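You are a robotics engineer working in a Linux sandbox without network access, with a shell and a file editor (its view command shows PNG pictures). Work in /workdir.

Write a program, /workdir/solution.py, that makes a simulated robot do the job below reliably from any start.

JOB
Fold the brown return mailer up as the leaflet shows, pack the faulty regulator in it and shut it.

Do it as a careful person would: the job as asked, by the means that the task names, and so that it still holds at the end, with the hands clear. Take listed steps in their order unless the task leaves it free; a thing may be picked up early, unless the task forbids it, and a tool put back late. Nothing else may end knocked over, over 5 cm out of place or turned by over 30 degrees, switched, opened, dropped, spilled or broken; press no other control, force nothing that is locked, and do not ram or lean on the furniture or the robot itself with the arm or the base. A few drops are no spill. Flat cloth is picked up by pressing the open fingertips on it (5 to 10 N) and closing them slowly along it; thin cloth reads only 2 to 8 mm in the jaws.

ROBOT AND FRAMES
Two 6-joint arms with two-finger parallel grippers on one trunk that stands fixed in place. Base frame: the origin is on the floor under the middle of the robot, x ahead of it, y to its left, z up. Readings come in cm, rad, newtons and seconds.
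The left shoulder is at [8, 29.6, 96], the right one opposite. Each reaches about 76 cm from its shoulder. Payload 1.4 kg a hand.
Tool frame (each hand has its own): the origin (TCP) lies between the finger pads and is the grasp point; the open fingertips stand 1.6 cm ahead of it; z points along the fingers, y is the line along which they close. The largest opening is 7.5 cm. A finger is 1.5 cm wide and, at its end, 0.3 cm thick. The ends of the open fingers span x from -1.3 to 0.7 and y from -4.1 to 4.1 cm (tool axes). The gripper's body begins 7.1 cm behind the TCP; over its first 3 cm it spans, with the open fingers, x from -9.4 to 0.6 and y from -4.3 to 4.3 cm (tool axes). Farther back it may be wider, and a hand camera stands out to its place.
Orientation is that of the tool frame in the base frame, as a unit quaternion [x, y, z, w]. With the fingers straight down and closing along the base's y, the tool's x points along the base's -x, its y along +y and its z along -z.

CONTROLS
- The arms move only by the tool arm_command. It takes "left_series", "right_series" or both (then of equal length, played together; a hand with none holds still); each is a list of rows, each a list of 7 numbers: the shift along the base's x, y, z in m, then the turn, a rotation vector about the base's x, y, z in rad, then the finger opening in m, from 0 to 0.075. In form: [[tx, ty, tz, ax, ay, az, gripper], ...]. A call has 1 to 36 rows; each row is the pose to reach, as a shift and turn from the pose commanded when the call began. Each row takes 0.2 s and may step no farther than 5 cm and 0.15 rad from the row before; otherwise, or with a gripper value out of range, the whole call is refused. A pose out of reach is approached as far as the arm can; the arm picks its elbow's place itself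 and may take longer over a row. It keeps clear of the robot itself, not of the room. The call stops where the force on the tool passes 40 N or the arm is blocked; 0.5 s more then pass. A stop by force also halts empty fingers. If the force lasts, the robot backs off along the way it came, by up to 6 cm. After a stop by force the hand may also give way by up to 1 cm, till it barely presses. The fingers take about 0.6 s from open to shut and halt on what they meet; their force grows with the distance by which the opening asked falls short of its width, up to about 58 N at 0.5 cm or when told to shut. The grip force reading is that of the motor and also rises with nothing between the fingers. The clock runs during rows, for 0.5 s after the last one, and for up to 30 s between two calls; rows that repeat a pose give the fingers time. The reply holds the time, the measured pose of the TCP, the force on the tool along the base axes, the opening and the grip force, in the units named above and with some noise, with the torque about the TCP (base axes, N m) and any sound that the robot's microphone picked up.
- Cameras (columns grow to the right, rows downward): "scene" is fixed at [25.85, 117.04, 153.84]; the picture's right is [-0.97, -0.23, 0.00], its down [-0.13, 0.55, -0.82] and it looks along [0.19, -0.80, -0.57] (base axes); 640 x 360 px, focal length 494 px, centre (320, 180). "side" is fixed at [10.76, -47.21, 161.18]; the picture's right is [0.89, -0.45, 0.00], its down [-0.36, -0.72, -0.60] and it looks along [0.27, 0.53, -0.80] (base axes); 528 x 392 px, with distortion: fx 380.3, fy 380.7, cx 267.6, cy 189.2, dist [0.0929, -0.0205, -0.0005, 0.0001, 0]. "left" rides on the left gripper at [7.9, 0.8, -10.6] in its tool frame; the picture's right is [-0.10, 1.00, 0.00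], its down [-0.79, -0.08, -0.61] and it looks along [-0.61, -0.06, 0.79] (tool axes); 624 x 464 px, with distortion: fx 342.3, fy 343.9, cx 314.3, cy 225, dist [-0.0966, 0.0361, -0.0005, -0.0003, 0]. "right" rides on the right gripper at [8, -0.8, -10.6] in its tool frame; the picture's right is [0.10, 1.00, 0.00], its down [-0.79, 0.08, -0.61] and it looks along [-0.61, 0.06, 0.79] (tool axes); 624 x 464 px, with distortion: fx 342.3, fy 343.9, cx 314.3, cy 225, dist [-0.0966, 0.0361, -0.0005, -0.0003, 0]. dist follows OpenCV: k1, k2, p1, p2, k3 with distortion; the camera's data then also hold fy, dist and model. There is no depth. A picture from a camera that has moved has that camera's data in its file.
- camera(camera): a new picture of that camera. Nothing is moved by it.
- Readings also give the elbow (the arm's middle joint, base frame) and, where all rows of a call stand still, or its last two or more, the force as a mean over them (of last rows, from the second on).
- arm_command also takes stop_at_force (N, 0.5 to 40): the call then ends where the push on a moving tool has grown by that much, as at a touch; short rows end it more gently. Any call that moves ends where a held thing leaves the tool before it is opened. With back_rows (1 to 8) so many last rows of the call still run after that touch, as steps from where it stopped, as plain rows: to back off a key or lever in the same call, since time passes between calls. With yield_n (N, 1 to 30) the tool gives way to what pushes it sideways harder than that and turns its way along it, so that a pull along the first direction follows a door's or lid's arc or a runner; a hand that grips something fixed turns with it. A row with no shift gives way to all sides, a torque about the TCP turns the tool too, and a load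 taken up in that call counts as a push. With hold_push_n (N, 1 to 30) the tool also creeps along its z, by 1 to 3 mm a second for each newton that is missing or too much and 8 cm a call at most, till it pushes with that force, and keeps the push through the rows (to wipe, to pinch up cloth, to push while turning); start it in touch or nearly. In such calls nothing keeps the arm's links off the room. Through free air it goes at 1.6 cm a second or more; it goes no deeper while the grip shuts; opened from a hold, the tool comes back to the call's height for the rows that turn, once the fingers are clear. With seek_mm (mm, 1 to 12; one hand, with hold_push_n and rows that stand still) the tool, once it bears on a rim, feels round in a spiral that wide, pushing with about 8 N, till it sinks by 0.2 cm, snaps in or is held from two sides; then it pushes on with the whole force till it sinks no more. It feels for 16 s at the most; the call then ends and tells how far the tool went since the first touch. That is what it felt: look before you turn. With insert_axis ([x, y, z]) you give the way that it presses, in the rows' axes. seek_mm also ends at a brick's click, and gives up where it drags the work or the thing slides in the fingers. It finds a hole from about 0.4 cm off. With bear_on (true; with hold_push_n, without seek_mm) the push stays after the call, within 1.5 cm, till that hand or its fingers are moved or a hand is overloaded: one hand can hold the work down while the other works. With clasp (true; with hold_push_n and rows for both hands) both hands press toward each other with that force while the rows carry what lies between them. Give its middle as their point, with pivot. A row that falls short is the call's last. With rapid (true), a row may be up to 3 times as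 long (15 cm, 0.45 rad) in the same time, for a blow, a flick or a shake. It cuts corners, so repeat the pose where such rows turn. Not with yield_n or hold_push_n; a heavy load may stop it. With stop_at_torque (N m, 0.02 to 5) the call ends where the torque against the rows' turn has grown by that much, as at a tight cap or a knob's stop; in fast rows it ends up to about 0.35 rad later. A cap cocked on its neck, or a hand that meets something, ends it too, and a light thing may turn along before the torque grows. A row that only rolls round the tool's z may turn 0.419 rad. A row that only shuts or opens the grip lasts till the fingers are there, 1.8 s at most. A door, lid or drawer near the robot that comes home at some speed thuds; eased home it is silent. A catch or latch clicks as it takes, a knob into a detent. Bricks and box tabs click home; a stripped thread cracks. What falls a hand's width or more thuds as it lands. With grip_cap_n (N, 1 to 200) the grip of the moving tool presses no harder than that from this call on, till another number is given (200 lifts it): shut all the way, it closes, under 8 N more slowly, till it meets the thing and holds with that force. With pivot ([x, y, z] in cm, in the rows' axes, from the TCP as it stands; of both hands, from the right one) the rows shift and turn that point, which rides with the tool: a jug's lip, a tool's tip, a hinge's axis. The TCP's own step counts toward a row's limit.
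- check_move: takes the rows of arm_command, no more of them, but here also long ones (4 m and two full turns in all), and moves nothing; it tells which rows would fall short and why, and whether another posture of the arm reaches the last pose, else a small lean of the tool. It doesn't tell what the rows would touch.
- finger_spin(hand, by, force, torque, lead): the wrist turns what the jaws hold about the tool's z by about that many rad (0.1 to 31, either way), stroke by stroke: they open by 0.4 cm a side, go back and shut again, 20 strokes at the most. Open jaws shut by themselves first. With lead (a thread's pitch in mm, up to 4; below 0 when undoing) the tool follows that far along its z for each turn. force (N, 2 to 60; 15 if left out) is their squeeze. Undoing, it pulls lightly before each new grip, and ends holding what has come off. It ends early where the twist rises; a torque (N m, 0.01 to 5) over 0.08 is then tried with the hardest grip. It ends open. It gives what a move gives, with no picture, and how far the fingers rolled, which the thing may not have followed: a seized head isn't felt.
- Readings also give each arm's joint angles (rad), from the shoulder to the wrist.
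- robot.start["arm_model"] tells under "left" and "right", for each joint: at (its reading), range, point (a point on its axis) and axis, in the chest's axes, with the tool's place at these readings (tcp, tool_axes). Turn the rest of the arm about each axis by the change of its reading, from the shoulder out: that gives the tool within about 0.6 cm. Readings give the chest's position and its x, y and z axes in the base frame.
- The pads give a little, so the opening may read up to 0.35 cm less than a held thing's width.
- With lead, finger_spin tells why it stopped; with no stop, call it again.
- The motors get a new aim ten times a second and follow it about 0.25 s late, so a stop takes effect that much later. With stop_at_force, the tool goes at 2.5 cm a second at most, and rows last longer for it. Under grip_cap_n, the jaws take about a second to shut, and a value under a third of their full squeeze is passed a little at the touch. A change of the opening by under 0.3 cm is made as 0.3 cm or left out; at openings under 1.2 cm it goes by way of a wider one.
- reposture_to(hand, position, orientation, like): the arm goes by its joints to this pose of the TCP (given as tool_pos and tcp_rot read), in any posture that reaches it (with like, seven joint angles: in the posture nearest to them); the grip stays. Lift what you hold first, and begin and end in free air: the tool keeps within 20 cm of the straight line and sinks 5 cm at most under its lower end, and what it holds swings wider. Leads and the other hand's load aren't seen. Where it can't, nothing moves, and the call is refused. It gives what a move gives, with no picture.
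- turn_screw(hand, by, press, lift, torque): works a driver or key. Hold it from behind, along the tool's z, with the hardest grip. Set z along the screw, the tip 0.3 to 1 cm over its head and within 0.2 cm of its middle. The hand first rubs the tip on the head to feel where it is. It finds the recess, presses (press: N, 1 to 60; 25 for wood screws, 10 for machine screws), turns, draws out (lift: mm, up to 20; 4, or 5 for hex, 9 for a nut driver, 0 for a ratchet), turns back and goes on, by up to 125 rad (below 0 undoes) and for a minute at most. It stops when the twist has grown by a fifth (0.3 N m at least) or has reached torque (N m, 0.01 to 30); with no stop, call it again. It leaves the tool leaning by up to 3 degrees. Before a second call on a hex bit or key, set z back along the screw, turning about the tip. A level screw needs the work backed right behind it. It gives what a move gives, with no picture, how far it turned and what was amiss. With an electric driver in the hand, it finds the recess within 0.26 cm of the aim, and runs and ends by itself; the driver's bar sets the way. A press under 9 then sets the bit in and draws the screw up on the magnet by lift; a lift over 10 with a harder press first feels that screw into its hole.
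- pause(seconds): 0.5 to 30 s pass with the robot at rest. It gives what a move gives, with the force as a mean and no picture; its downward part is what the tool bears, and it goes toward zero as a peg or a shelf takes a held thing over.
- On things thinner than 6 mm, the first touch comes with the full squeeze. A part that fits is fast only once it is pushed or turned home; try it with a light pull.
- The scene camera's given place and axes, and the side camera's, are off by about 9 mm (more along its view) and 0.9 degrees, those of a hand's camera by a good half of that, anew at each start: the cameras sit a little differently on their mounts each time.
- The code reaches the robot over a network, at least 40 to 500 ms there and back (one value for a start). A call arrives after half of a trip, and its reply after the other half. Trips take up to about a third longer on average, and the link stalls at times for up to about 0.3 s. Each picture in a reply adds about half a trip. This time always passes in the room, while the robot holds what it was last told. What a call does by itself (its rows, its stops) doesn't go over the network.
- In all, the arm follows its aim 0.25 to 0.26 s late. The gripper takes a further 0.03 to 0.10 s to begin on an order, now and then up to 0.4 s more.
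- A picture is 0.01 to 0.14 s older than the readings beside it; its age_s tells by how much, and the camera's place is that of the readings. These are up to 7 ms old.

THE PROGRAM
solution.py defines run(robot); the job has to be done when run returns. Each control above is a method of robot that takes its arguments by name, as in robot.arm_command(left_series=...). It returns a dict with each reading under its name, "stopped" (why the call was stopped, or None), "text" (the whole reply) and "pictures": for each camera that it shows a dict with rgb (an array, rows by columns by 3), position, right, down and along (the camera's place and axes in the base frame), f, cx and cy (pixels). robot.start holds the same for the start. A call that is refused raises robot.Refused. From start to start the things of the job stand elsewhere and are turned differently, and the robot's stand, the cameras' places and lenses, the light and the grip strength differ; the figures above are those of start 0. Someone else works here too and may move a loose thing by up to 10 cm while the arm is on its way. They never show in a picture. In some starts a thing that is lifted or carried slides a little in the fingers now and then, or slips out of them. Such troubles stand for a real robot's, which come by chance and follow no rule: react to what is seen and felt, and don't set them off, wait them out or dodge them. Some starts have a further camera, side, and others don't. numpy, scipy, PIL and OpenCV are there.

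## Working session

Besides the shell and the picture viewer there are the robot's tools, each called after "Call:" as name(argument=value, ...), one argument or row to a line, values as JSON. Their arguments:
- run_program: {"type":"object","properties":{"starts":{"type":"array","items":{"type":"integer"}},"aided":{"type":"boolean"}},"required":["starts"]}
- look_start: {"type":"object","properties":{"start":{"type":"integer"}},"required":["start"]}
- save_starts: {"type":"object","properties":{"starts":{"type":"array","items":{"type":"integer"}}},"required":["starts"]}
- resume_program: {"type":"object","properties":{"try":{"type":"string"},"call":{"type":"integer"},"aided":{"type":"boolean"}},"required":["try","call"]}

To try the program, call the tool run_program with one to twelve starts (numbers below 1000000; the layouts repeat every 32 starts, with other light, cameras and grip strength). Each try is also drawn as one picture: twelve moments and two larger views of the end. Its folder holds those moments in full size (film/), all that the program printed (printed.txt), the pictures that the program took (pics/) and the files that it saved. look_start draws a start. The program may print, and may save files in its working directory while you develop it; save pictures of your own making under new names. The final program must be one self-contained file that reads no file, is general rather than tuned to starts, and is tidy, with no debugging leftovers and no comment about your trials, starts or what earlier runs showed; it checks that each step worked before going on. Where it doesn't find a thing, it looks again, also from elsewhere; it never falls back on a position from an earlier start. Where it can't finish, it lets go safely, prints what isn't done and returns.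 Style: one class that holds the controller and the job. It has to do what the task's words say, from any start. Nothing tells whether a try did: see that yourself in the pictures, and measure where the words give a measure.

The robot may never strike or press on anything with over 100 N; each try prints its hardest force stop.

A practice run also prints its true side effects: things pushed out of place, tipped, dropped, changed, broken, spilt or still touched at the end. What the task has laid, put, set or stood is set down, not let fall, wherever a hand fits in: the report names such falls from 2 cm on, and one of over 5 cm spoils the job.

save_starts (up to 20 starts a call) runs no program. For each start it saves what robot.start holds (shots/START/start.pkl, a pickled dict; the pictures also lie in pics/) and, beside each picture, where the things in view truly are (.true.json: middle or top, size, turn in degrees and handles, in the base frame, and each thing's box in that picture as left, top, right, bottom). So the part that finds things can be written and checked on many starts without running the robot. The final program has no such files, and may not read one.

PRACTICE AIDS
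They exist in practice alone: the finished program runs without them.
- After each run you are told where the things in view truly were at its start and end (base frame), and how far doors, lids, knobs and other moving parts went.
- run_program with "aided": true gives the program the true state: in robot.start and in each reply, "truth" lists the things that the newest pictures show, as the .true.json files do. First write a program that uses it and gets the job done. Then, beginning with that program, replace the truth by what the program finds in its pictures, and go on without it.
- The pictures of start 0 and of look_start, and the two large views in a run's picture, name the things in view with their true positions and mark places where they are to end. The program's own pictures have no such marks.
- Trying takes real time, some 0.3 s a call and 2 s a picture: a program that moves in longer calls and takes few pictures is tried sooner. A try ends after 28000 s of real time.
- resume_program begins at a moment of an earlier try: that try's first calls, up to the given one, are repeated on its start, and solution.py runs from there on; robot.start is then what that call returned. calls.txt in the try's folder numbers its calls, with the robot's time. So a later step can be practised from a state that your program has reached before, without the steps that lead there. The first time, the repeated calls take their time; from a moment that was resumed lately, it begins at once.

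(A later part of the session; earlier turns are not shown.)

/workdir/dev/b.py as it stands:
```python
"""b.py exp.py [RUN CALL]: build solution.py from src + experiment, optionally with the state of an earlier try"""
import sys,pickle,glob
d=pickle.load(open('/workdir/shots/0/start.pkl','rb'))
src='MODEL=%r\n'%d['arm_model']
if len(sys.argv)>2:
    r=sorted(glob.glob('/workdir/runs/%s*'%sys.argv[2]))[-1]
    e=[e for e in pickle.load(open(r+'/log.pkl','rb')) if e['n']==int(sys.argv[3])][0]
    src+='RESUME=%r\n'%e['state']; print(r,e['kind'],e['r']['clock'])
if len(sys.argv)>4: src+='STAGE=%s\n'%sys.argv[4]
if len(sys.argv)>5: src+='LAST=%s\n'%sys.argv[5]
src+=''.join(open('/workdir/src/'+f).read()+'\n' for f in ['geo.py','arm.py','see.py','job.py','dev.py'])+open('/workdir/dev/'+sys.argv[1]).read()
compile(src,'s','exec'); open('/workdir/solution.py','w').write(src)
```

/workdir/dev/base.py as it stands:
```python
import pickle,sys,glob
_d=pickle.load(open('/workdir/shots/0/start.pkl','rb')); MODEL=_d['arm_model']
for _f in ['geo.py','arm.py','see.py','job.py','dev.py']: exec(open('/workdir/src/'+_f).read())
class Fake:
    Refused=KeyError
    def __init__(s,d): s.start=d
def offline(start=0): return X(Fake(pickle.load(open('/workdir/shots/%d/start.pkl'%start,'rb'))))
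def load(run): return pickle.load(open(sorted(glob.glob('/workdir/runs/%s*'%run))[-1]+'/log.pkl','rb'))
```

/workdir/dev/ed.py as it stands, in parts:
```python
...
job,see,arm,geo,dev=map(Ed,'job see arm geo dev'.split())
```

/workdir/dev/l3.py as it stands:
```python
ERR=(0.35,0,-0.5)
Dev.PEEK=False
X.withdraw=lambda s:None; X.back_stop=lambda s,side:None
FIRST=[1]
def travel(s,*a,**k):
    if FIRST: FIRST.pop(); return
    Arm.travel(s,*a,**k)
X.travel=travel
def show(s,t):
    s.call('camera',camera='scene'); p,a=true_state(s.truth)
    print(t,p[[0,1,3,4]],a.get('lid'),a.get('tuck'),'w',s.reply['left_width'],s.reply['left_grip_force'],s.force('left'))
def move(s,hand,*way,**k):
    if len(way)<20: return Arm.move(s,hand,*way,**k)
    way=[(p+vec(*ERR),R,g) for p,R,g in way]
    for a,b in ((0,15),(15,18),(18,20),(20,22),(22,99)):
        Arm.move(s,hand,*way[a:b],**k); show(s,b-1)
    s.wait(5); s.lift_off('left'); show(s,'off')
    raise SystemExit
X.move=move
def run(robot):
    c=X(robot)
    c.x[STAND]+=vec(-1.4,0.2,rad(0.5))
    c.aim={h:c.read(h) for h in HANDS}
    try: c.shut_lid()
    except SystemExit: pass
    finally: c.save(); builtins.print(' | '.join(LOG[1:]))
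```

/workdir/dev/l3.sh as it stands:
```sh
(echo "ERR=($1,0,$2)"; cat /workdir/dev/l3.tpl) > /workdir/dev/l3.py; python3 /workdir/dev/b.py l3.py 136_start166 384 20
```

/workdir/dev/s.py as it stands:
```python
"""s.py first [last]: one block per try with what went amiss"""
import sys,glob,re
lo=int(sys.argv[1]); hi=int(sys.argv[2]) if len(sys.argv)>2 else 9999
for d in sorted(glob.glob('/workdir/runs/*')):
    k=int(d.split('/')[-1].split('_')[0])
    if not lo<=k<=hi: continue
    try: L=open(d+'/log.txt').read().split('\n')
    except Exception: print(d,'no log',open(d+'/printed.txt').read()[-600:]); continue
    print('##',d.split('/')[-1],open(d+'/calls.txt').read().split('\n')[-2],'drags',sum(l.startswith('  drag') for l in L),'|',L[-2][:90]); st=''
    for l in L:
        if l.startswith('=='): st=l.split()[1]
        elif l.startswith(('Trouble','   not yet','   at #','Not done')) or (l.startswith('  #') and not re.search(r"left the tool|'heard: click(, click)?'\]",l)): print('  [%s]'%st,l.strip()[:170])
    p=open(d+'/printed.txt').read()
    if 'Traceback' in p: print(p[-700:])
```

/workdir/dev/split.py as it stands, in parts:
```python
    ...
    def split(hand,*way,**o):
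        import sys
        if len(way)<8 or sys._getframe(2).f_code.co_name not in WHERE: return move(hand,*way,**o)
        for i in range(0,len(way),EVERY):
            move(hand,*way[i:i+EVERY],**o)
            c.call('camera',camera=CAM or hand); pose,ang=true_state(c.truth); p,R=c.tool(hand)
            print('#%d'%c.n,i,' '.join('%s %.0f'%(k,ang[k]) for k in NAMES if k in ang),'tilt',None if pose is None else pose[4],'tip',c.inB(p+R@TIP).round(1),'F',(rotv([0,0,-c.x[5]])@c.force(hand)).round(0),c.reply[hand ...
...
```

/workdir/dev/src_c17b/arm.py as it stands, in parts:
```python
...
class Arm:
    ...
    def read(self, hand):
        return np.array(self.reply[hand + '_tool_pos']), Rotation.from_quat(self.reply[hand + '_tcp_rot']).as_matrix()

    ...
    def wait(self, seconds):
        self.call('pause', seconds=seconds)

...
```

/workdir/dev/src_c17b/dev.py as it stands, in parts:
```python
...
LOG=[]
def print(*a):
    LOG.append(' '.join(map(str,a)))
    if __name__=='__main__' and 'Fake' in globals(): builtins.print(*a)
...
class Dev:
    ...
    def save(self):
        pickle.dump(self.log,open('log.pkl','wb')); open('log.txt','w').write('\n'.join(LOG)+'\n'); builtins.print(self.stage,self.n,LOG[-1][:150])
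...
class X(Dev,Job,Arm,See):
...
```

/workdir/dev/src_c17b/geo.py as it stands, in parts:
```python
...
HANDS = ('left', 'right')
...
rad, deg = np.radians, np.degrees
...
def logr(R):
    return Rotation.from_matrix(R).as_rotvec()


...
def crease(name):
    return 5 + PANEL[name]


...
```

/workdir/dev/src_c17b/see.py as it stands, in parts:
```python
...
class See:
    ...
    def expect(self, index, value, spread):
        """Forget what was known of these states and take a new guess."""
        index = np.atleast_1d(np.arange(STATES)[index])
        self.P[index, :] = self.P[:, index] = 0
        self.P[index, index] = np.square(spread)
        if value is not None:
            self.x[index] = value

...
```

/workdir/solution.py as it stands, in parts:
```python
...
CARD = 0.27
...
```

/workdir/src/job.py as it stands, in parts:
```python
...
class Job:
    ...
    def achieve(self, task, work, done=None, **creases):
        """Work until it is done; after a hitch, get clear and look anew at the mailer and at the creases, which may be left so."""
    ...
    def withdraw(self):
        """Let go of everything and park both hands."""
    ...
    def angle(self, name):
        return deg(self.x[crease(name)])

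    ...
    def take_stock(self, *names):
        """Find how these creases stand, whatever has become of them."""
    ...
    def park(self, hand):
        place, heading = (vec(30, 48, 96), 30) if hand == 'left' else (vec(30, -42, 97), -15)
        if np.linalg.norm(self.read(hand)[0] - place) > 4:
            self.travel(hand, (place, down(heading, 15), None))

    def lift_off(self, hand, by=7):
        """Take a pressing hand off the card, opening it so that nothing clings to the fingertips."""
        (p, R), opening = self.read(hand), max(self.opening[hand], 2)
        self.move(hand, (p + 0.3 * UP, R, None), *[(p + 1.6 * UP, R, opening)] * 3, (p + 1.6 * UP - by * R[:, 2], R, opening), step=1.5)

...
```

```bash
cd /workdir && cat > dev/lt4.py <<'EOF'
import sys
exec(open('/workdir/dev/base.py').read())
def off(f):
    st=pickle.loads(f['state']); p,R=np.array(f['r']['left_tool_pos']),Rotation.from_quat(f['r']['left_tcp_rot']).as_matrix()
    return '%s %s F%s'%((p-st['aim']['left'][0]).round(1),deg(logr(R@st['aim']['left'][1].T)).round(),np.round(f['r']['left_contact_force']))
for name in '101_start79 101_start83 102_start86 106_start102 108_start111 113_start114 113_start116 119_start138 119_start139 119_start141 119_start142'.split():
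    L=load(name); w=[f for f in L if f['stack'][:2]==['wait','shut_lid']]
    builtins.print(name,'pressed',off(w[0]),'| lifted',off(w[1]))
for name in ('140_start166','142_start166','144_start166'):
    for f in load(name):
        if f['kind']=='move' and f['n']>386 and f['n']<396: builtins.print(name[:3],f['n'],f['r']['clock'],f['r']['left_tool_pos'],off(f),(f['r'].get('stopped') or '')[:18])
EOF
python3 dev/lt4.py
```

```text
101_start79 pressed [ 1.4 -0.5  0.7] [-1. -4. -0.] F[ 0. -1. 14.] | lifted [ 0.1  0.  -0.1] [ 0. -0.  0.] F[ 2. -1. -1.]
101_start83 pressed [ 1.3 -0.7  0.7] [-2. -3. -1.] F[-1.  1. 15.] | lifted [-0.1 -0.  -0.2] [0. 0. 0.] F[ 0. -1.  0.]
102_start86 pressed [ 1.4 -0.7  0.7] [-2. -4. -0.] F[ 0.  1. 18.] | lifted [-0.2  0.1 -0.1] [0. 0. 0.] F[ 2. -1. -0.]
106_start102 pressed [ 1.4 -0.8  0.9] [-1. -3. -0.] F[-2.  1. 22.] | lifted [-0.1 -0.  -0.2] [-0.  0.  0.] F[ 1. -1. -1.]
108_start111 pressed [ 1.3 -0.5  0.7] [-1. -3. -0.] F[-1.  1. 20.] | lifted [-0.1  0.  -0.2] [-0.  1.  0.] F[ 2. -1. -0.]
113_start114 pressed [ 1.4 -0.7  0.8] [-1. -4. -0.] F[-1.  1. 19.] | lifted [-0.1 -0.1 -0.1] [-0.  0.  0.] F[ 1. -1. -1.]
113_start116 pressed [ 1.5 -0.6  0.8] [-1. -4. -1.] F[-1.  1. 15.] | lifted [-0.  -0.  -0.1] [0. 0. 0.] F[ 1. -1. -1.]
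119_start138 pressed [ 1.5 -0.7  0.8] [-1. -4. -0.] F[-2.  1. 19.] | lifted [-0.1  0.1 -0.2] [-0.  0.  0.] F[ 1. -1. -1.]
119_start139 pressed [ 1.3 -0.7  0.8] [-1. -3. -0.] F[-1.  1. 17.] | lifted [-0.1 -0.  -0.2] [ 0.  0. -0.] F[ 2. -2. -0.]
119_start141 pressed [ 1.4 -0.6  0.7] [-1. -4. -0.] F[-1.  1. 15.] | lifted [ 0.1  0.1 -0.1] [ 0. -0.  0.] F[ 1. -0.  0.]
119_start142 pressed [ 1.6 -0.5  0.7] [-1. -4. -0.] F[-1.  1. 15.] | lifted [ 0.1  0.1 -0. ] [ 0. -0.  0.] F[ 1. -1.  0.]
140 387 967.3 [40.19, 4.93, 86.93] [ 0.2 -0.1  0.3] [ 0. -0. -0.] F[ 2. -0.  4.] 
140 389 969.0 [38.8, 4.94, 85.52] [ 0.3 -0.1  0.5] [-0. -0. -0.] F[1. 0. 5.] 
140 391 970.5 [38.62, 4.9, 84.29] [ 0.5 -0.2  0.7] [-0. -1. -0.] F[1. 0. 5.] 
140 393 971.9 [37.35, 4.55, 84.09] [ 1.  -0.5  0.9] [-1. -3. -0.] F[-1.  4.  2.] 
140 395 973.9 [37.22, 4.7, 82.87] [0. 0. 0.] [0. 0. 0.] F[0. 0. 1.] stopped in row 5 (
142 387 968.1 [41.81, 4.58, 86.82] [0. 0. 0.] [0. 0. 0.] F[1. 0. 0.] stopped in row 27 
142 388 969.0 [41.28, 4.54, 86.36] [ 1.3 -0.5  0.9] [-1. -4. -0.] F[ 4. -2.  5.] 
142 390 970.7 [40.53, 4.47, 86.03] [0. 0. 0.] [0. 0. 0.] F[1. 1. 1.] stopped in row 4 (
142 391 971.8 [39.54, 4.43, 85.11] [ 1.  -0.6  1.3] [-2. -3. -0.] F[2. 0. 7.] 
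142 393 972.8 [39.3, 4.4, 83.97] [ 1.2 -0.7  1.6] [-2. -4.  0.] F[1. 2. 5.] 
142 395 974.2 [39.31, 4.31, 83.99] [ 3.  -0.8  2. ] [-1. -9.  0.] F[-1.  4. 11.] 
144 387 967.9 [40.8, 4.95, 86.73] [0. 0. 0.] [0. 0. 0.] F[-3.  4.  2.] stopped in row 26 
144 388 968.6 [40.69, 4.88, 86.63] [ 0.9 -0.3  0.7] [-1. -3. -0.] F[ 4. -2.  4.] 
144 390 970.2 [38.96, 4.87, 85.23] [ 0.8 -0.2  1. ] [-1. -3.  0.] F[1. 2. 6.] 
144 392 971.3 [38.79, 4.76, 84.2] [ 0.8 -0.3  1.2] [-1. -3.  0.] F[-1.  2.  7.] 
144 394 972.7 [38.82, 4.66, 84.23] [ 2.7 -0.4  2. ] [-0. -9.  0.] F[-1.  3. 12.] 
```

```bash
cd /workdir && cp dev/src_c17b/job.py src/job.py && python3 - <<'EOF'
exec(open('/workdir/dev/ed.py').read())
job("(x, np.interp(lid, [40, 57], [25.7, 25.1]), -CARD / 2)","(x, 25.1, -CARD / 2)")
EOF
bash dev/l3.sh 0.5 -0.7
```

```text
/workdir/runs/136_start166 move 960.5
```

Call:
resume_program(
  try="132_start166",
  call=381,
  aided=true,
)

```text
start 166: the program ran to its end; ended at 983 s after 15 calls; force stops 0; side effects: none; picture: runs/145_start166/film.png
truly, at the start (base frame, cm): brown return mailer middle [41.0, 11.3, 74.1], turned -53.0 degrees; faulty regulator middle [44.3, -23.3, 76.0], turned 34.0 degrees; brown return mailer inside top [41.4, 11.6, 74.3], turned -53.0 degrees; regulator tray middle [43.9, -23.5, 74.7], turned 34.0 degrees; brown return mailer right front ear middle [41.5, -2.8, 74.1], turned to -0.0 degrees (shut 90.0, open 0.0); brown return mailer left front ear middle [27.6, 15.4, 74.1], turned to -0.0 degrees (shut 90.0, open 0.0); brown return mailer left outer wall middle [33.7, 20.8, 74.1], turned to -0.0 degrees (shut 90.0, open 0.0); brown return mailer left wall top middle [31.9, 23.2, 74.1], turned to 0.0 degrees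 (shut 90.0, open 0.0); brown return mailer left inner wall middle [30.1, 25.5, 74.1], turned to 0.0 degrees (shut 90.0, open 0.0); brown return mailer front wall middle [34.5, 6.3, 74.1], turned to 0.0 degrees (shut 90.0, open 0.0); brown return mailer right inner wall middle [51.9, -2.9, 74.1], turned to 0.0 degrees (shut 90.0, open 0.0); brown return mailer right wall top middle [50.2, -0.6, 74.1], turned to 0.0 degrees (shut 90.0, open 0.0); brown return mailer left back ear middle [40.6, 25.4, 74.1], turned to 0.0 degrees (shut 90.0, open 0.0); brown return mailer right outer wall middle [48.3, 1.8, 74.1], turned to -0.0 degrees (shut 90.0, open 0.0); brown return mailer back wall middle [47.6, 16.4, 74.1], turned to -0.0 degrees (shut 90.0, open 0.0); brown return mailer left lid wing middle [48.0, 29.4, 74.1], turned to 0.0 degrees (shut 90.0, open 0.0)
truly, at the end (base frame, cm): brown return mailer middle [40.8, 10.0, 74.1], turned -92.0 degrees; brown return mailer back wall middle [46.4, 9.9, 76.8], turned to 90.9 degrees (shut 90.0, open 0.0); brown return mailer right inner wall middle [40.5, 1.4, 76.8], turned to 86.9 degrees (shut 90.0, open 0.0); brown return mailer right lid wing middle [40.4, 1.9, 77.7], turned to 92.5 degrees (shut 90.0, open 0.0); brown return mailer right outer wall middle [40.5, 0.7, 76.8], turned to 89.5 degrees (shut 90.0, open 0.0); brown return mailer right wall top middle [40.5, 1.0, 79.4], turned to 92.3 degrees (shut 90.0, open 0.0); brown return mailer lid middle [40.8, 10.0, 79.6], turned to 87.2 degrees (shut 90.0, open 0.0); brown return mailer tuck flap middle [35.4, 10.2, 77.5], turned to 92.1 degrees (shut 90.0, open 0.0); brown return mailer front wall middle [35.1, 10.2, 76.8], turned to 89.1 degrees (shut 90.0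, open 0.0); brown return mailer left wall top middle [41.0, 19.0, 79.4], turned to 92.1 degrees (shut 90.0, open 0.0); brown return mailer left lid wing middle [40.9, 18.1, 77.7], turned to 92.9 degrees (shut 90.0, open 0.0); brown return mailer left outer wall middle [41.0, 19.4, 76.8], turned to 89.5 degrees (shut 90.0, open 0.0); regulator tray middle [43.9, -23.5, 74.7], turned 34.0 degrees; return mailer leaflet middle [79.2, 3.8, 87.3], turned -91.0 degrees
truly, parts that move: brown return mailer right front ear turns from 90 (shut) to 0 (open) degrees: -0 at the start, -0 to -0 on the way, -0 at the end; brown return mailer left front ear turns from 90 (shut) to 0 (open) degrees: -0 at the start, -0 to -0 on the way, -0 at the end; brown return mailer left outer wall turns from 90 (shut) to 0 (open) degrees: -0 at the start, -0 to 89.5 on the way, 89.5 at the end; brown return mailer left wall top turns from 90 (shut) to 0 (open) degrees: 0 at the start, 0 to 92.3 on the way, 92.1 at the end; brown return mailer left inner wall turns from 90 (shut) to 0 (open) degrees: 0 at the start, 0 to 87.1 on the way, 87.1 at the end; brown return mailer front wall turns from 90 (shut) to 0 (open) degrees: 0 at the start, 0 to 89.4 on the way, 89.1 at the end; brown return mailer right inner wall turns from 90 (shut) to 0 (open) degrees: 0 at the start, 0 to 86.9 on the way, 86.9 at the end; brown return mailer right wall top turns from 90 (shut) to 0 (open) degrees: 0 at the start, 0 to 92.6 on the way, 92.3 at the end
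20 399 off [ 40.8   10.   -91.72   0.  ] 87.2 92.1 w 4.98 0.2 [-0.7  0.1 -3. ]
14 [ 41.5   10.1  -89.43   0.  ] 43.7 142.7 w 3.0 2.2 [ 2.  -1.6  3.8] | 17 [ 41.5   10.1  -89.43   0.  ] 59.0 143.2 w 3.0 2.5 [-0.2  0.7  6. ] | 19 [ 41.6   10.1  -88.85   0.  ] 68.3 140.2 w 3.34 2.6 [-2.4  1.9  6.6] | 21 [ 41.1   10.1  -90.57   0.  ] 70.4 116.5 w 4.83 2.9 [-0.1  3.2  3. ] | 98 [ 40.9   10.   -91.15   0.  ] 91.5 89.2 w 4.83 0.1 [-3.7  2.4 25.9] | off [ 40.8   10.   -91.72   0.  ] 87.2 92.1 w 4.98 0.2 [-0.7  0.1 -3. ]
```

```bash
cd /workdir && bash dev/l3.sh -0.5 0.6
```

```text
/workdir/runs/136_start166 move 960.5
```

Call:
resume_program(
  try="132_start166",
  call=381,
  aided=true,
)

```text
start 166: the program ran to its end; ended at 984 s after 16 calls; force stops 0; side effects: none; picture: runs/146_start166/film.png
truly, at the start (base frame, cm): brown return mailer middle [41.0, 11.3, 74.1], turned -53.0 degrees; faulty regulator middle [44.3, -23.3, 76.0], turned 34.0 degrees; brown return mailer inside top [41.4, 11.6, 74.3], turned -53.0 degrees; regulator tray middle [43.9, -23.5, 74.7], turned 34.0 degrees; brown return mailer right front ear middle [41.5, -2.8, 74.1], turned to -0.0 degrees (shut 90.0, open 0.0); brown return mailer left front ear middle [27.6, 15.4, 74.1], turned to -0.0 degrees (shut 90.0, open 0.0); brown return mailer left outer wall middle [33.7, 20.8, 74.1], turned to -0.0 degrees (shut 90.0, open 0.0); brown return mailer left wall top middle [31.9, 23.2, 74.1], turned to 0.0 degrees (shut 90.0, open 0.0); brown return mailer left inner wall middle [30.1, 25.5, 74.1], turned to 0.0 degrees (shut 90.0, open 0.0); brown return mailer front wall middle [34.5, 6.3, 74.1], turned to 0.0 degrees (shut 90.0, open 0.0); brown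 return mailer right inner wall middle [51.9, -2.9, 74.1], turned to 0.0 degrees (shut 90.0, open 0.0); brown return mailer right wall top middle [50.2, -0.6, 74.1], turned to 0.0 degrees (shut 90.0, open 0.0); brown return mailer left back ear middle [40.6, 25.4, 74.1], turned to 0.0 degrees (shut 90.0, open 0.0); brown return mailer right outer wall middle [48.3, 1.8, 74.1], turned to -0.0 degrees (shut 90.0, open 0.0); brown return mailer back wall middle [47.6, 16.4, 74.1], turned to -0.0 degrees (shut 90.0, open 0.0); brown return mailer left lid wing middle [48.0, 29.4, 74.1], turned to 0.0 degrees (shut 90.0, open 0.0)
truly, at the end (base frame, cm): brown return mailer middle [41.3, 10.1, 74.1], turned -91.0 degrees; brown return mailer back wall middle [46.9, 10.0, 76.8], turned to 91.4 degrees (shut 90.0, open 0.0); brown return mailer right inner wall middle [41.1, 1.4, 76.8], turned to 86.6 degrees (shut 90.0, open 0.0); brown return mailer right lid wing middle [41.1, 1.9, 77.3], turned to 92.5 degrees (shut 90.0, open 0.0); brown return mailer right outer wall middle [41.1, 0.7, 76.8], turned to 89.5 degrees (shut 90.0, open 0.0); brown return mailer right wall top middle [41.1, 1.0, 79.4], turned to 92.6 degrees (shut 90.0, open 0.0); brown return mailer lid middle [41.3, 10.1, 79.2], turned to 91.0 degrees (shut 90.0, open 0.0); brown return mailer front wall middle [35.6, 10.1, 76.8], turned to 89.0 degrees (shut 90.0, open 0.0); brown return mailer tuck flap middle [35.9, 10.1, 76.7], turned to 88.5 degrees (shut 90.0, open 0.0); brown return mailer left wall top middle [41.4, 19.1, 79.4], turned to 92.3 degrees (shut 90.0, open 0.0); brown return mailer left lid wing middle [41.4, 18.2, 77.3], turned to 92.9 degrees (shut 90.0, open 0.0); brown return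 mailer left inner wall middle [41.4, 18.7, 76.8], turned to 87.0 degrees (shut 90.0, open 0.0); brown return mailer left outer wall middle [41.4, 19.4, 76.8], turned to 89.5 degrees (shut 90.0, open 0.0); regulator tray middle [43.9, -23.5, 74.7], turned 34.0 degrees; return mailer leaflet middle [79.2, 3.8, 87.3], turned -91.0 degrees
truly, parts that move: brown return mailer right front ear turns from 90 (shut) to 0 (open) degrees: -0 at the start, -0 to -0 on the way, -0 at the end; brown return mailer left front ear turns from 90 (shut) to 0 (open) degrees: -0 at the start, -0 to -0 on the way, -0 at the end; brown return mailer left outer wall turns from 90 (shut) to 0 (open) degrees: -0 at the start, -0 to 89.5 on the way, 89.5 at the end; brown return mailer left wall top turns from 90 (shut) to 0 (open) degrees: 0 at the start, 0 to 92.3 on the way, 92.3 at the end; brown return mailer left inner wall turns from 90 (shut) to 0 (open) degrees: 0 at the start, 0 to 87 on the way, 87 at the end; brown return mailer front wall turns from 90 (shut) to 0 (open) degrees: 0 at the start, 0 to 89.4 on the way, 89 at the end; brown return mailer right inner wall turns from 90 (shut) to 0 (open) degrees: 0 at the start, 0 to 86.6 on the way, 86.6 at the end; brown return mailer right wall top turns from 90 (shut) to 0 (open) degrees: 0 at the start, 0 to 92.6 on the way, 92.6 at the end
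20 400 off [ 41.3   10.1  -90.57   0.  ] 91.0 88.5 w 5.02 0.1 [-1.4 -0.2 -2.3]
  #387 ['stopped in row 22 (left hand): the held thing left the tool; the commanded pose is now the measured one'] | 14 [ 41.6   10.2  -89.43   0.  ] 48.1 116.6 w 3.15 1.4 [ 1.5 -2.   2.9] | 17 [ 41.6   10.1  -89.43   0.  ] 62.3 117.0 w 3.15 1.5 [-1.3  0.1  3.4] | 19 [ 41.7   10.1  -88.85   0.  ] 70.0 116.8 w 3.31 3.5 [-3.7  1.5  5.7] | 21 [ 41.3   10.1  -90.57   0.  ] 68.0 102.1 w 5.02 1.1 [0.2 0.1 1.9] | 98 [ 41.3   10.1  -90.57   0.  ] 91.0 88.5 w 5.02 0.8 [-1.3 -0.3  4.8] | off [ 41.3   10.1  -90.57   0.  ] 91.0 88.5 w 5.02 0.1 [-1.4 -0.2 -2.3]
```

```bash
cd /workdir && cp dev/final_132.py solution.py
```

```text
(no output)
```

```bash
cd /workdir; bash dev/l3.sh -0.75 0.95
```

```text
/workdir/runs/136_start166 move 960.5
```

Call:
resume_program(
  try="132_start166",
  call=381,
  aided=true,
)

```text
start 166: the program ran to its end; ended at 983 s after 15 calls; force stops 0; side effects: none; picture: runs/147_start166/film.png
truly, at the start (base frame, cm): brown return mailer middle [41.0, 11.3, 74.1], turned -53.0 degrees; faulty regulator middle [44.3, -23.3, 76.0], turned 34.0 degrees; brown return mailer inside top [41.4, 11.6, 74.3], turned -53.0 degrees; regulator tray middle [43.9, -23.5, 74.7], turned 34.0 degrees; brown return mailer right front ear middle [41.5, -2.8, 74.1], turned to -0.0 degrees (shut 90.0, open 0.0); brown return mailer left front ear middle [27.6, 15.4, 74.1], turned to -0.0 degrees (shut 90.0, open 0.0); brown return mailer left outer wall middle [33.7, 20.8, 74.1], turned to -0.0 degrees (shut 90.0, open 0.0); brown return mailer left wall top middle [31.9, 23.2, 74.1], turned to 0.0 degrees (shut 90.0, open 0.0); brown return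 mailer left inner wall middle [30.1, 25.5, 74.1], turned to 0.0 degrees (shut 90.0, open 0.0); brown return mailer front wall middle [34.5, 6.3, 74.1], turned to 0.0 degrees (shut 90.0, open 0.0); brown return mailer right inner wall middle [51.9, -2.9, 74.1], turned to 0.0 degrees (shut 90.0, open 0.0); brown return mailer right wall top middle [50.2, -0.6, 74.1], turned to 0.0 degrees (shut 90.0, open 0.0); brown return mailer left back ear middle [40.6, 25.4, 74.1], turned to 0.0 degrees (shut 90.0, open 0.0); brown return mailer right outer wall middle [48.3, 1.8, 74.1], turned to -0.0 degrees (shut 90.0, open 0.0); brown return mailer back wall middle [47.6, 16.4, 74.1], turned to -0.0 degrees (shut 90.0, open 0.0); brown return mailer left lid wing middle [48.0, 29.4, 74.1], turned to 0.0 degrees (shut 90.0, open 0.0)
truly, at the end (base frame, cm): brown return mailer middle [41.2, 10.0, 74.1], turned -91.0 degrees; brown return mailer back wall middle [46.8, 10.0, 76.8], turned to 91.4 degrees (shut 90.0, open 0.0); brown return mailer right inner wall middle [41.1, 1.4, 76.8], turned to 86.7 degrees (shut 90.0, open 0.0); brown return mailer right lid wing middle [41.0, 1.9, 77.5], turned to 92.5 degrees (shut 90.0, open 0.0); brown return mailer right outer wall middle [41.0, 0.7, 76.8], turned to 89.5 degrees (shut 90.0, open 0.0); brown return mailer right wall top middle [41.0, 1.0, 79.4], turned to 92.6 degrees (shut 90.0, open 0.0); brown return mailer lid middle [41.2, 10.0, 79.4], turned to 89.2 degrees (shut 90.0, open 0.0); brown return mailer tuck flap middle [35.8, 10.1, 77.0], turned to 90.3 degrees (shut 90.0, open 0.0); brown return mailer front wall middle [35.5, 10.1, 76.8], turned to 89.0 degrees (shut 90.0, open 0.0); brown return mailer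 left wall top middle [41.3, 19.1, 79.4], turned to 92.3 degrees (shut 90.0, open 0.0); brown return mailer left lid wing middle [41.2, 18.1, 77.5], turned to 92.9 degrees (shut 90.0, open 0.0); brown return mailer left inner wall middle [41.3, 18.7, 76.8], turned to 87.0 degrees (shut 90.0, open 0.0); brown return mailer left outer wall middle [41.3, 19.4, 76.8], turned to 89.5 degrees (shut 90.0, open 0.0); regulator tray middle [43.9, -23.5, 74.7], turned 34.0 degrees; return mailer leaflet middle [79.2, 3.8, 87.3], turned -91.0 degrees
truly, parts that move: brown return mailer right front ear turns from 90 (shut) to 0 (open) degrees: -0 at the start, -0 to -0 on the way, -0 at the end; brown return mailer left front ear turns from 90 (shut) to 0 (open) degrees: -0 at the start, -0 to -0 on the way, -0 at the end; brown return mailer left outer wall turns from 90 (shut) to 0 (open) degrees: -0 at the start, -0 to 89.5 on the way, 89.5 at the end; brown return mailer left wall top turns from 90 (shut) to 0 (open) degrees: 0 at the start, 0 to 92.3 on the way, 92.3 at the end; brown return mailer left inner wall turns from 90 (shut) to 0 (open) degrees: 0 at the start, 0 to 87 on the way, 87 at the end; brown return mailer front wall turns from 90 (shut) to 0 (open) degrees: 0 at the start, 0 to 89.4 on the way, 89 at the end; brown return mailer right inner wall turns from 90 (shut) to 0 (open) degrees: 0 at the start, 0 to 86.7 on the way, 86.7 at the end; brown return mailer right wall top turns from 90 (shut) to 0 (open) degrees: 0 at the start, 0 to 92.6 on the way, 92.6 at the end
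20 399 off [ 41.2   10.   -91.15   0.  ] 89.2 90.3 w 5.02 0.1 [ 0.9 -1.9 -3.6]
14 [ 41.6   10.1  -89.43   0.  ] 45.4 112.5 w 3.04 2.8 [-4.2  3.8  0.8] | 17 [ 41.6   10.1  -89.43   0.  ] 59.6 112.4 w 3.04 3.2 [-2.7  0.1  5.1] | 19 [ 41.6   10.1  -88.85   0.  ] 66.7 111.1 w 3.23 2.8 [-4.3  2.6  3.1] | 21 [ 41.3  10.  -90.5   0. ] 65.4 102.2 w 5.05 0.9 [-1.7  3.   1.4] | 98 [ 41.2   10.   -91.15   0.  ] 89.1 90.4 w 5.05 0.6 [-3.4  2.   4.5] | off [ 41.2   10.   -91.15   0.  ] 89.2 90.3 w 5.02 0.1 [ 0.9 -1.9 -3.6]
```

```bash
cd /workdir && bash dev/l3.sh -0.7 -0.3
```

```text
/workdir/runs/136_start166 move 960.5
```

Call:
resume_program(
  try="132_start166",
  call=381,
  aided=true,
)

```text
start 166: the program ran to its end; ended at 984 s after 16 calls; force stops 0; side effects: none; picture: runs/148_start166/film.png
truly, at the start (base frame, cm): brown return mailer middle [41.0, 11.3, 74.1], turned -53.0 degrees; faulty regulator middle [44.3, -23.3, 76.0], turned 34.0 degrees; brown return mailer inside top [41.4, 11.6, 74.3], turned -53.0 degrees; regulator tray middle [43.9, -23.5, 74.7], turned 34.0 degrees; brown return mailer right front ear middle [41.5, -2.8, 74.1], turned to -0.0 degrees (shut 90.0, open 0.0); brown return mailer left front ear middle [27.6, 15.4, 74.1], turned to -0.0 degrees (shut 90.0, open 0.0); brown return mailer left outer wall middle [33.7, 20.8, 74.1], turned to -0.0 degrees (shut 90.0, open 0.0); brown return mailer left wall top middle [31.9, 23.2, 74.1], turned to 0.0 degrees (shut 90.0, open 0.0); brown return mailer left inner wall middle [30.1, 25.5, 74.1], turned to 0.0 degrees (shut 90.0, open 0.0); brown return mailer front wall middle [34.5, 6.3, 74.1], turned to 0.0 degrees (shut 90.0, open 0.0); brown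 return mailer right inner wall middle [51.9, -2.9, 74.1], turned to 0.0 degrees (shut 90.0, open 0.0); brown return mailer right wall top middle [50.2, -0.6, 74.1], turned to 0.0 degrees (shut 90.0, open 0.0); brown return mailer left back ear middle [40.6, 25.4, 74.1], turned to 0.0 degrees (shut 90.0, open 0.0); brown return mailer right outer wall middle [48.3, 1.8, 74.1], turned to -0.0 degrees (shut 90.0, open 0.0); brown return mailer back wall middle [47.6, 16.4, 74.1], turned to -0.0 degrees (shut 90.0, open 0.0); brown return mailer left lid wing middle [48.0, 29.4, 74.1], turned to 0.0 degrees (shut 90.0, open 0.0)
truly, at the end (base frame, cm): brown return mailer middle [40.5, 9.9, 74.1], turned -92.0 degrees; brown return mailer back wall middle [46.1, 9.6, 76.8], turned to 91.1 degrees (shut 90.0, open 0.0); brown return mailer right lid wing middle [40.2, 1.7, 77.3], turned to 92.5 degrees (shut 90.0, open 0.0); brown return mailer right inner wall middle [40.2, 1.2, 76.8], turned to 86.6 degrees (shut 90.0, open 0.0); brown return mailer right outer wall middle [40.1, 0.5, 76.8], turned to 89.5 degrees (shut 90.0, open 0.0); brown return mailer right wall top middle [40.1, 0.8, 79.4], turned to 92.6 degrees (shut 90.0, open 0.0); brown return mailer lid middle [40.6, 9.9, 79.2], turned to 91.3 degrees (shut 90.0, open 0.0); brown return mailer front wall middle [34.8, 10.1, 76.8], turned to 89.3 degrees (shut 90.0, open 0.0); brown return mailer tuck flap middle [35.1, 10.1, 76.7], turned to 88.2 degrees (shut 90.0, open 0.0); brown return mailer left wall top middle [40.8, 18.9, 79.4], turned to 92.3 degrees (shut 90.0, open 0.0); brown return mailer left lid wing middle [40.8, 18.0, 77.3], turned to 92.9 degrees (shut 90.0, open 0.0); brown return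 mailer left inner wall middle [40.8, 18.5, 76.8], turned to 87.0 degrees (shut 90.0, open 0.0); brown return mailer left outer wall middle [40.9, 19.2, 76.8], turned to 89.5 degrees (shut 90.0, open 0.0); regulator tray middle [43.9, -23.5, 74.7], turned 34.0 degrees; return mailer leaflet middle [79.2, 3.8, 87.3], turned -91.0 degrees
truly, parts that move: brown return mailer right front ear turns from 90 (shut) to 0 (open) degrees: -0 at the start, -0 to -0 on the way, -0 at the end; brown return mailer left front ear turns from 90 (shut) to 0 (open) degrees: -0 at the start, -0 to -0 on the way, -0 at the end; brown return mailer left outer wall turns from 90 (shut) to 0 (open) degrees: -0 at the start, -0 to 89.5 on the way, 89.5 at the end; brown return mailer left wall top turns from 90 (shut) to 0 (open) degrees: 0 at the start, 0 to 92.3 on the way, 92.3 at the end; brown return mailer left inner wall turns from 90 (shut) to 0 (open) degrees: 0 at the start, 0 to 87 on the way, 87 at the end; brown return mailer front wall turns from 90 (shut) to 0 (open) degrees: 0 at the start, 0 to 89.4 on the way, 89.3 at the end; brown return mailer right inner wall turns from 90 (shut) to 0 (open) degrees: 0 at the start, 0 to 86.6 on the way, 86.6 at the end; brown return mailer right wall top turns from 90 (shut) to 0 (open) degrees: 0 at the start, 0 to 92.6 on the way, 92.6 at the end
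20 400 off [ 40.5    9.9  -92.29   0.  ] 91.3 88.2 w 5.05 0.1 [-0.5 -1.1 -3.4]
  #387 ['stopped in row 24 (left hand): the held thing left the tool; the commanded pose is now the measured one'] | 14 [ 41.6   10.1  -89.43   0.  ] 51.3 124.9 w 3.08 3.6 [ 0.1 -1.8  3.9] | 17 [ 41.6   10.1  -89.43   0.  ] 65.1 125.2 w 3.08 3.1 [-1.8  0.5  4.7] | 19 [ 41.6   10.1  -88.85   0.  ] 73.9 116.9 w 3.42 3.3 [-2.4  1.6  5.2] | 21 [ 40.6    9.9  -91.72   0.  ] 71.9 101.1 w 5.09 0.9 [-2.2  2.3  3. ] | 98 [ 40.5    9.9  -92.29   0.  ] 91.1 88.5 w 5.05 0.0 [-3.9  2.8 20.2] | off [ 40.5    9.9  -92.29   0.  ] 91.3 88.2 w 5.05 0.1 [-0.5 -1.1 -3.4]
```

```bash
cd /workdir && bash dev/l3.sh 0.7 0.5
```

```text
/workdir/runs/136_start166 move 960.5
```

Call:
resume_program(
  try="132_start166",
  call=381,
  aided=true,
)

```text
start 166: the program ran to its end; ended at 982 s after 15 calls; force stops 0; side effects: none; picture: runs/149_start166/film.png
truly, at the start (base frame, cm): brown return mailer middle [41.0, 11.3, 74.1], turned -53.0 degrees; faulty regulator middle [44.3, -23.3, 76.0], turned 34.0 degrees; brown return mailer inside top [41.4, 11.6, 74.3], turned -53.0 degrees; regulator tray middle [43.9, -23.5, 74.7], turned 34.0 degrees; brown return mailer right front ear middle [41.5, -2.8, 74.1], turned to -0.0 degrees (shut 90.0, open 0.0); brown return mailer left front ear middle [27.6, 15.4, 74.1], turned to -0.0 degrees (shut 90.0, open 0.0); brown return mailer left outer wall middle [33.7, 20.8, 74.1], turned to -0.0 degrees (shut 90.0, open 0.0); brown return mailer left wall top middle [31.9, 23.2, 74.1], turned to 0.0 degrees (shut 90.0, open 0.0); brown return mailer left inner wall middle [30.1, 25.5, 74.1], turned to 0.0 degrees (shut 90.0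, open 0.0); brown return mailer front wall middle [34.5, 6.3, 74.1], turned to 0.0 degrees (shut 90.0, open 0.0); brown return mailer right inner wall middle [51.9, -2.9, 74.1], turned to 0.0 degrees (shut 90.0, open 0.0); brown return mailer right wall top middle [50.2, -0.6, 74.1], turned to 0.0 degrees (shut 90.0, open 0.0); brown return mailer left back ear middle [40.6, 25.4, 74.1], turned to 0.0 degrees (shut 90.0, open 0.0); brown return mailer right outer wall middle [48.3, 1.8, 74.1], turned to -0.0 degrees (shut 90.0, open 0.0); brown return mailer back wall middle [47.6, 16.4, 74.1], turned to -0.0 degrees (shut 90.0, open 0.0); brown return mailer left lid wing middle [48.0, 29.4, 74.1], turned to 0.0 degrees (shut 90.0, open 0.0)
truly, at the end (base frame, cm): brown return mailer middle [41.1, 10.1, 74.1], turned -91.0 degrees; brown return mailer back wall middle [46.6, 10.0, 76.8], turned to 91.4 degrees (shut 90.0, open 0.0); brown return mailer right lid wing middle [40.9, 2.0, 77.3], turned to 92.5 degrees (shut 90.0, open 0.0); brown return mailer right inner wall middle [40.9, 1.5, 76.8], turned to 86.6 degrees (shut 90.0, open 0.0); brown return mailer right outer wall middle [40.9, 0.7, 76.8], turned to 89.5 degrees (shut 90.0, open 0.0); brown return mailer right wall top middle [40.9, 1.1, 79.4], turned to 92.6 degrees (shut 90.0, open 0.0); brown return mailer lid middle [41.1, 10.1, 79.2], turned to 91.0 degrees (shut 90.0, open 0.0); brown return mailer front wall middle [35.4, 10.2, 76.8], turned to 89.0 degrees (shut 90.0, open 0.0); brown return mailer tuck flap middle [35.7, 10.2, 76.7], turned to 88.6 degrees (shut 90.0, open 0.0); brown return mailer left wall top middle [41.2, 19.1, 79.4], turned to 92.3 degrees (shut 90.0, open 0.0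); brown return mailer left lid wing middle [41.2, 18.2, 77.3], turned to 92.9 degrees (shut 90.0, open 0.0); brown return mailer left inner wall middle [41.2, 18.7, 76.8], turned to 86.9 degrees (shut 90.0, open 0.0); brown return mailer left outer wall middle [41.2, 19.4, 76.8], turned to 89.5 degrees (shut 90.0, open 0.0); regulator tray middle [43.9, -23.5, 74.7], turned 34.0 degrees; return mailer leaflet middle [79.2, 3.8, 87.3], turned -91.0 degrees
truly, parts that move: brown return mailer right front ear turns from 90 (shut) to 0 (open) degrees: -0 at the start, -0 to -0 on the way, -0 at the end; brown return mailer left front ear turns from 90 (shut) to 0 (open) degrees: -0 at the start, -0 to -0 on the way, -0 at the end; brown return mailer left outer wall turns from 90 (shut) to 0 (open) degrees: -0 at the start, -0 to 89.5 on the way, 89.5 at the end; brown return mailer left wall top turns from 90 (shut) to 0 (open) degrees: 0 at the start, 0 to 92.3 on the way, 92.3 at the end; brown return mailer left inner wall turns from 90 (shut) to 0 (open) degrees: 0 at the start, 0 to 86.9 on the way, 86.9 at the end; brown return mailer front wall turns from 90 (shut) to 0 (open) degrees: 0 at the start, 0 to 89.4 on the way, 89 at the end; brown return mailer right inner wall turns from 90 (shut) to 0 (open) degrees: 0 at the start, 0 to 86.6 on the way, 86.6 at the end; brown return mailer right wall top turns from 90 (shut) to 0 (open) degrees: 0 at the start, 0 to 92.6 on the way, 92.6 at the end
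20 399 off [ 41.1   10.1  -91.15   0.  ] 91.0 88.6 w 5.02 0.1 [-0.5 -1.  -3.9]
14 [ 41.6   10.1  -89.43   0.  ] 41.6 132.4 w 3.12 1.6 [ 2.6 -2.2  3. ] | 17 [ 41.6   10.1  -88.85   0.  ] 57.8 134.5 w 3.12 1.4 [-1.6  0.6  5.9] | 19 [ 41.6   10.1  -88.85   0.  ] 63.1 134.4 w 3.46 2.3 [-2.9  1.3  5.9] | 21 [ 41.1   10.1  -90.57   0.  ] 62.1 108.5 w 5.05 2.7 [-1.6  1.7  1. ] | 98 [ 41.1   10.1  -91.15   0.  ] 91.0 88.6 w 5.02 1.1 [ 1.8 -1.7  6.1] | off [ 41.1   10.1  -91.15   0.  ] 91.0 88.6 w 5.02 0.1 [-0.5 -1.  -3.9]
```

```bash
cd /workdir && cp dev/final_132.py solution.py
```

```text
(no output)
```

```bash
cd /workdir; tail -2 runs/143_start166/calls.txt; cat > dev/l4.py <<'EOF'
Dev.PEEK=False
def run(robot):
    c=X(robot); c.stage=0
    c.aim={h:c.read(h) for h in HANDS}
    try:
        c.expect(crease('lid'), rad(90), rad(3)); c.expect(crease('tuck'), rad(90), rad(1))
        c.lift_off('right'); c.park('right'); c.wait(10); c.take_stock('lid','tuck')
        c.achieve('shutting the lid', c.shut_lid, lambda: c.angle('lid') > 84, lid=55, tuck=60)
        c.withdraw()
    except SystemExit: pass
    finally: c.save(); builtins.print('\n'.join(l[:130] for l in LOG))
EOF
python3 dev/b.py l4.py 143_start166 399 20
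```

```text
395 982.9 s arm_command
396 983.0 s camera
/workdir/runs/143_start166 pic 982.9
```

Call:
resume_program(
  try="143_start166",
  call=396,
  aided=true,
)

```text
start 166: the program ran to its end; ended at 1140 s after 51 calls; force stops 1, the hardest at 46 N; side effects: none; picture: runs/150_start166/film.png
truly, at the start (base frame, cm): brown return mailer middle [41.0, 11.3, 74.1], turned -53.0 degrees; faulty regulator middle [44.3, -23.3, 76.0], turned 34.0 degrees; brown return mailer inside top [41.4, 11.6, 74.3], turned -53.0 degrees; regulator tray middle [43.9, -23.5, 74.7], turned 34.0 degrees; brown return mailer right front ear middle [41.5, -2.8, 74.1], turned to -0.0 degrees (shut 90.0, open 0.0); brown return mailer left front ear middle [27.6, 15.4, 74.1], turned to -0.0 degrees (shut 90.0, open 0.0); brown return mailer left outer wall middle [33.7, 20.8, 74.1], turned to -0.0 degrees (shut 90.0, open 0.0); brown return mailer left wall top middle [31.9, 23.2, 74.1], turned to 0.0 degrees (shut 90.0, open 0.0); brown return mailer left inner wall middle [30.1, 25.5, 74.1], turned to 0.0 degrees (shut 90.0, open 0.0); brown return mailer front wall middle [34.5, 6.3, 74.1], turned to 0.0 degrees (shut 90.0, open 0.0); brown return mailer right inner wall middle [51.9, -2.9, 74.1], turned to 0.0 degrees (shut 90.0, open 0.0); brown return mailer right wall top middle [50.2, -0.6, 74.1], turned to 0.0 degrees (shut 90.0, open 0.0); brown return mailer left back ear middle [40.6, 25.4, 74.1], turned to 0.0 degrees (shut 90.0, open 0.0); brown return mailer right outer wall middle [48.3, 1.8, 74.1], turned to -0.0 degrees (shut 90.0, open 0.0); brown return mailer back wall middle [47.6, 16.4, 74.1], turned to -0.0 degrees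 (shut 90.0, open 0.0); brown return mailer left lid wing middle [48.0, 29.4, 74.1], turned to 0.0 degrees (shut 90.0, open 0.0)
truly, at the end (base frame, cm): brown return mailer middle [40.1, 9.9, 74.1], turned -96.0 degrees; regulator tray middle [43.9, -23.5, 74.7], turned 34.0 degrees; brown return mailer left wall top middle [41.1, 18.9, 79.4], turned to 92.1 degrees (shut 90.0, open 0.0); brown return mailer left outer wall middle [41.1, 19.2, 76.8], turned to 89.5 degrees (shut 90.0, open 0.0); brown return mailer left inner wall middle [41.0, 18.5, 76.8], turned to 87.1 degrees (shut 90.0, open 0.0); brown return mailer left lid wing middle [41.0, 18.0, 77.3], turned to 92.8 degrees (shut 90.0, open 0.0); brown return mailer front wall middle [34.4, 10.6, 76.8], turned to 89.2 degrees (shut 90.0, open 0.0); brown return mailer tuck flap middle [34.7, 10.5, 76.7], turned to 88.3 degrees (shut 90.0, open 0.0); brown return mailer lid middle [40.1, 9.9, 79.2], turned to 91.2 degrees (shut 90.0, open 0.0); brown return mailer back wall middle [45.6, 9.3, 76.8], turned to 91.2 degrees (shut 90.0, open 0.0)
truly, parts that move: brown return mailer right front ear turns from 90 (shut) to 0 (open) degrees: -0 at the start, -0 to -0 on the way, -0 at the end; brown return mailer left front ear turns from 90 (shut) to 0 (open) degrees: -0 at the start, -0 to -0 on the way, -0 at the end; brown return mailer left outer wall turns from 90 (shut) to 0 (open) degrees: -0 at the start, -0 to 89.5 on the way, 89.5 at the end; brown return mailer left wall top turns from 90 (shut) to 0 (open) degrees: 0 at the start, 0 to 92.3 on the way, 92.1 at the end; brown return mailer left inner wall turns from 90 (shut) to 0 (open) degrees: 0 at the start, 0 to 87.1 on the way, 87.1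 at the end; brown return mailer front wall turns from 90 (shut) to 0 (open) degrees: 0 at the start, 0 to 91.5 on the way, 89.2 at the end; brown return mailer right inner wall turns from 90 (shut) to 0 (open) degrees: 0 at the start, 0 to 86.9 on the way, 86.9 at the end; brown return mailer right wall top turns from 90 (shut) to 0 (open) degrees: 0 at the start, 0 to 92.6 on the way, 92.4 at the end
1 450 #449 l (40.1 11.5 -93) err(0.0 1.6 3.3) lid 91 tuck 88 | lid=89 tuck=86 wingL!(93)=87 448/5 91%287 s2 f0.75
#405 l (41.1 12.0 -88) err(-0.1 1.9 2.8) lid 52 tuck 56 | lid=53 tuck=59 467/13 99%218 s13 f0.68
== 1 shutting the lid 405
#410 r (41.1 12.0 -88) err(-0.1 1.9 2.3)  |  542/33 96%53 s4 
  #411 ['stopped in row 9 (right hand): the force on the tool passed its limit at 46 N (the readings are from after the']
Trouble while shutting the lid: stopped in row 9 (right hand): the force on the tool passed its limit at 46 N (the readings are fr
   at #411 shut_lid>back_stop>move>go
#418 l (41.2 12.0 -88) err(0.0 1.9 2.3)  | lid=53 tuck=56 wingL!(93)=87 439/5 98%187 s1 f0.79
#422 l (41.3 12.0 -88) err(0.1 1.9 2.4)  | lid=53 tuck=56 wingL!(93)=86 409/6 98%175 s1 f0.73
#426 r (41.2 11.9 -88) err(0.0 1.8 2.2)  | wingL!(93)=86 443/2 94%66 s5 
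#430 l (40.8 11.7 -88) err(-0.3 1.6 2.6)  | wingL!(93)=86 594/2 96%87 s2 
#436 l (41.1 11.7 -89) err(-0.1 1.5 3.3) lid 26 tuck 71 | lid=22 tuck=76 wingL!(93)=87 430/13 89%171 s5 f0.43
#439 l (40.8 11.8 -89) err(-0.3 1.6 2.8)  | wingL!(93)=87 415/22 96%57 s4 
#449 l (40.1 11.5 -93) err(0.0 1.6 3.3) lid 91 tuck 88 | lid=89 tuck=86 wingL!(93)=87 448/5 91%287 s2 f0.75
```

```bash
cd /workdir && cp dev/final_132.py solution.py
```

```text
(no output)
```

```bash
cd /workdir && python3 dev/final.py && cp solution.py dev/final_151.py && rm -rf dev/src_c18 && cp -r src dev/src_c18 && diff dev/final_132.py solution.py
```

```text
1740 lines; longest 140 over 140: 0 unused: ['run', '__init__']
1146c1146
<             front = self.on_panel('tuck', (x, np.interp(lid, [40, 57], [25.7, 25.1]), -CARD / 2), lid=lid, tuck=tuck)
---
>             front = self.on_panel('tuck', (x, 25.1, -CARD / 2), lid=lid, tuck=tuck)
```

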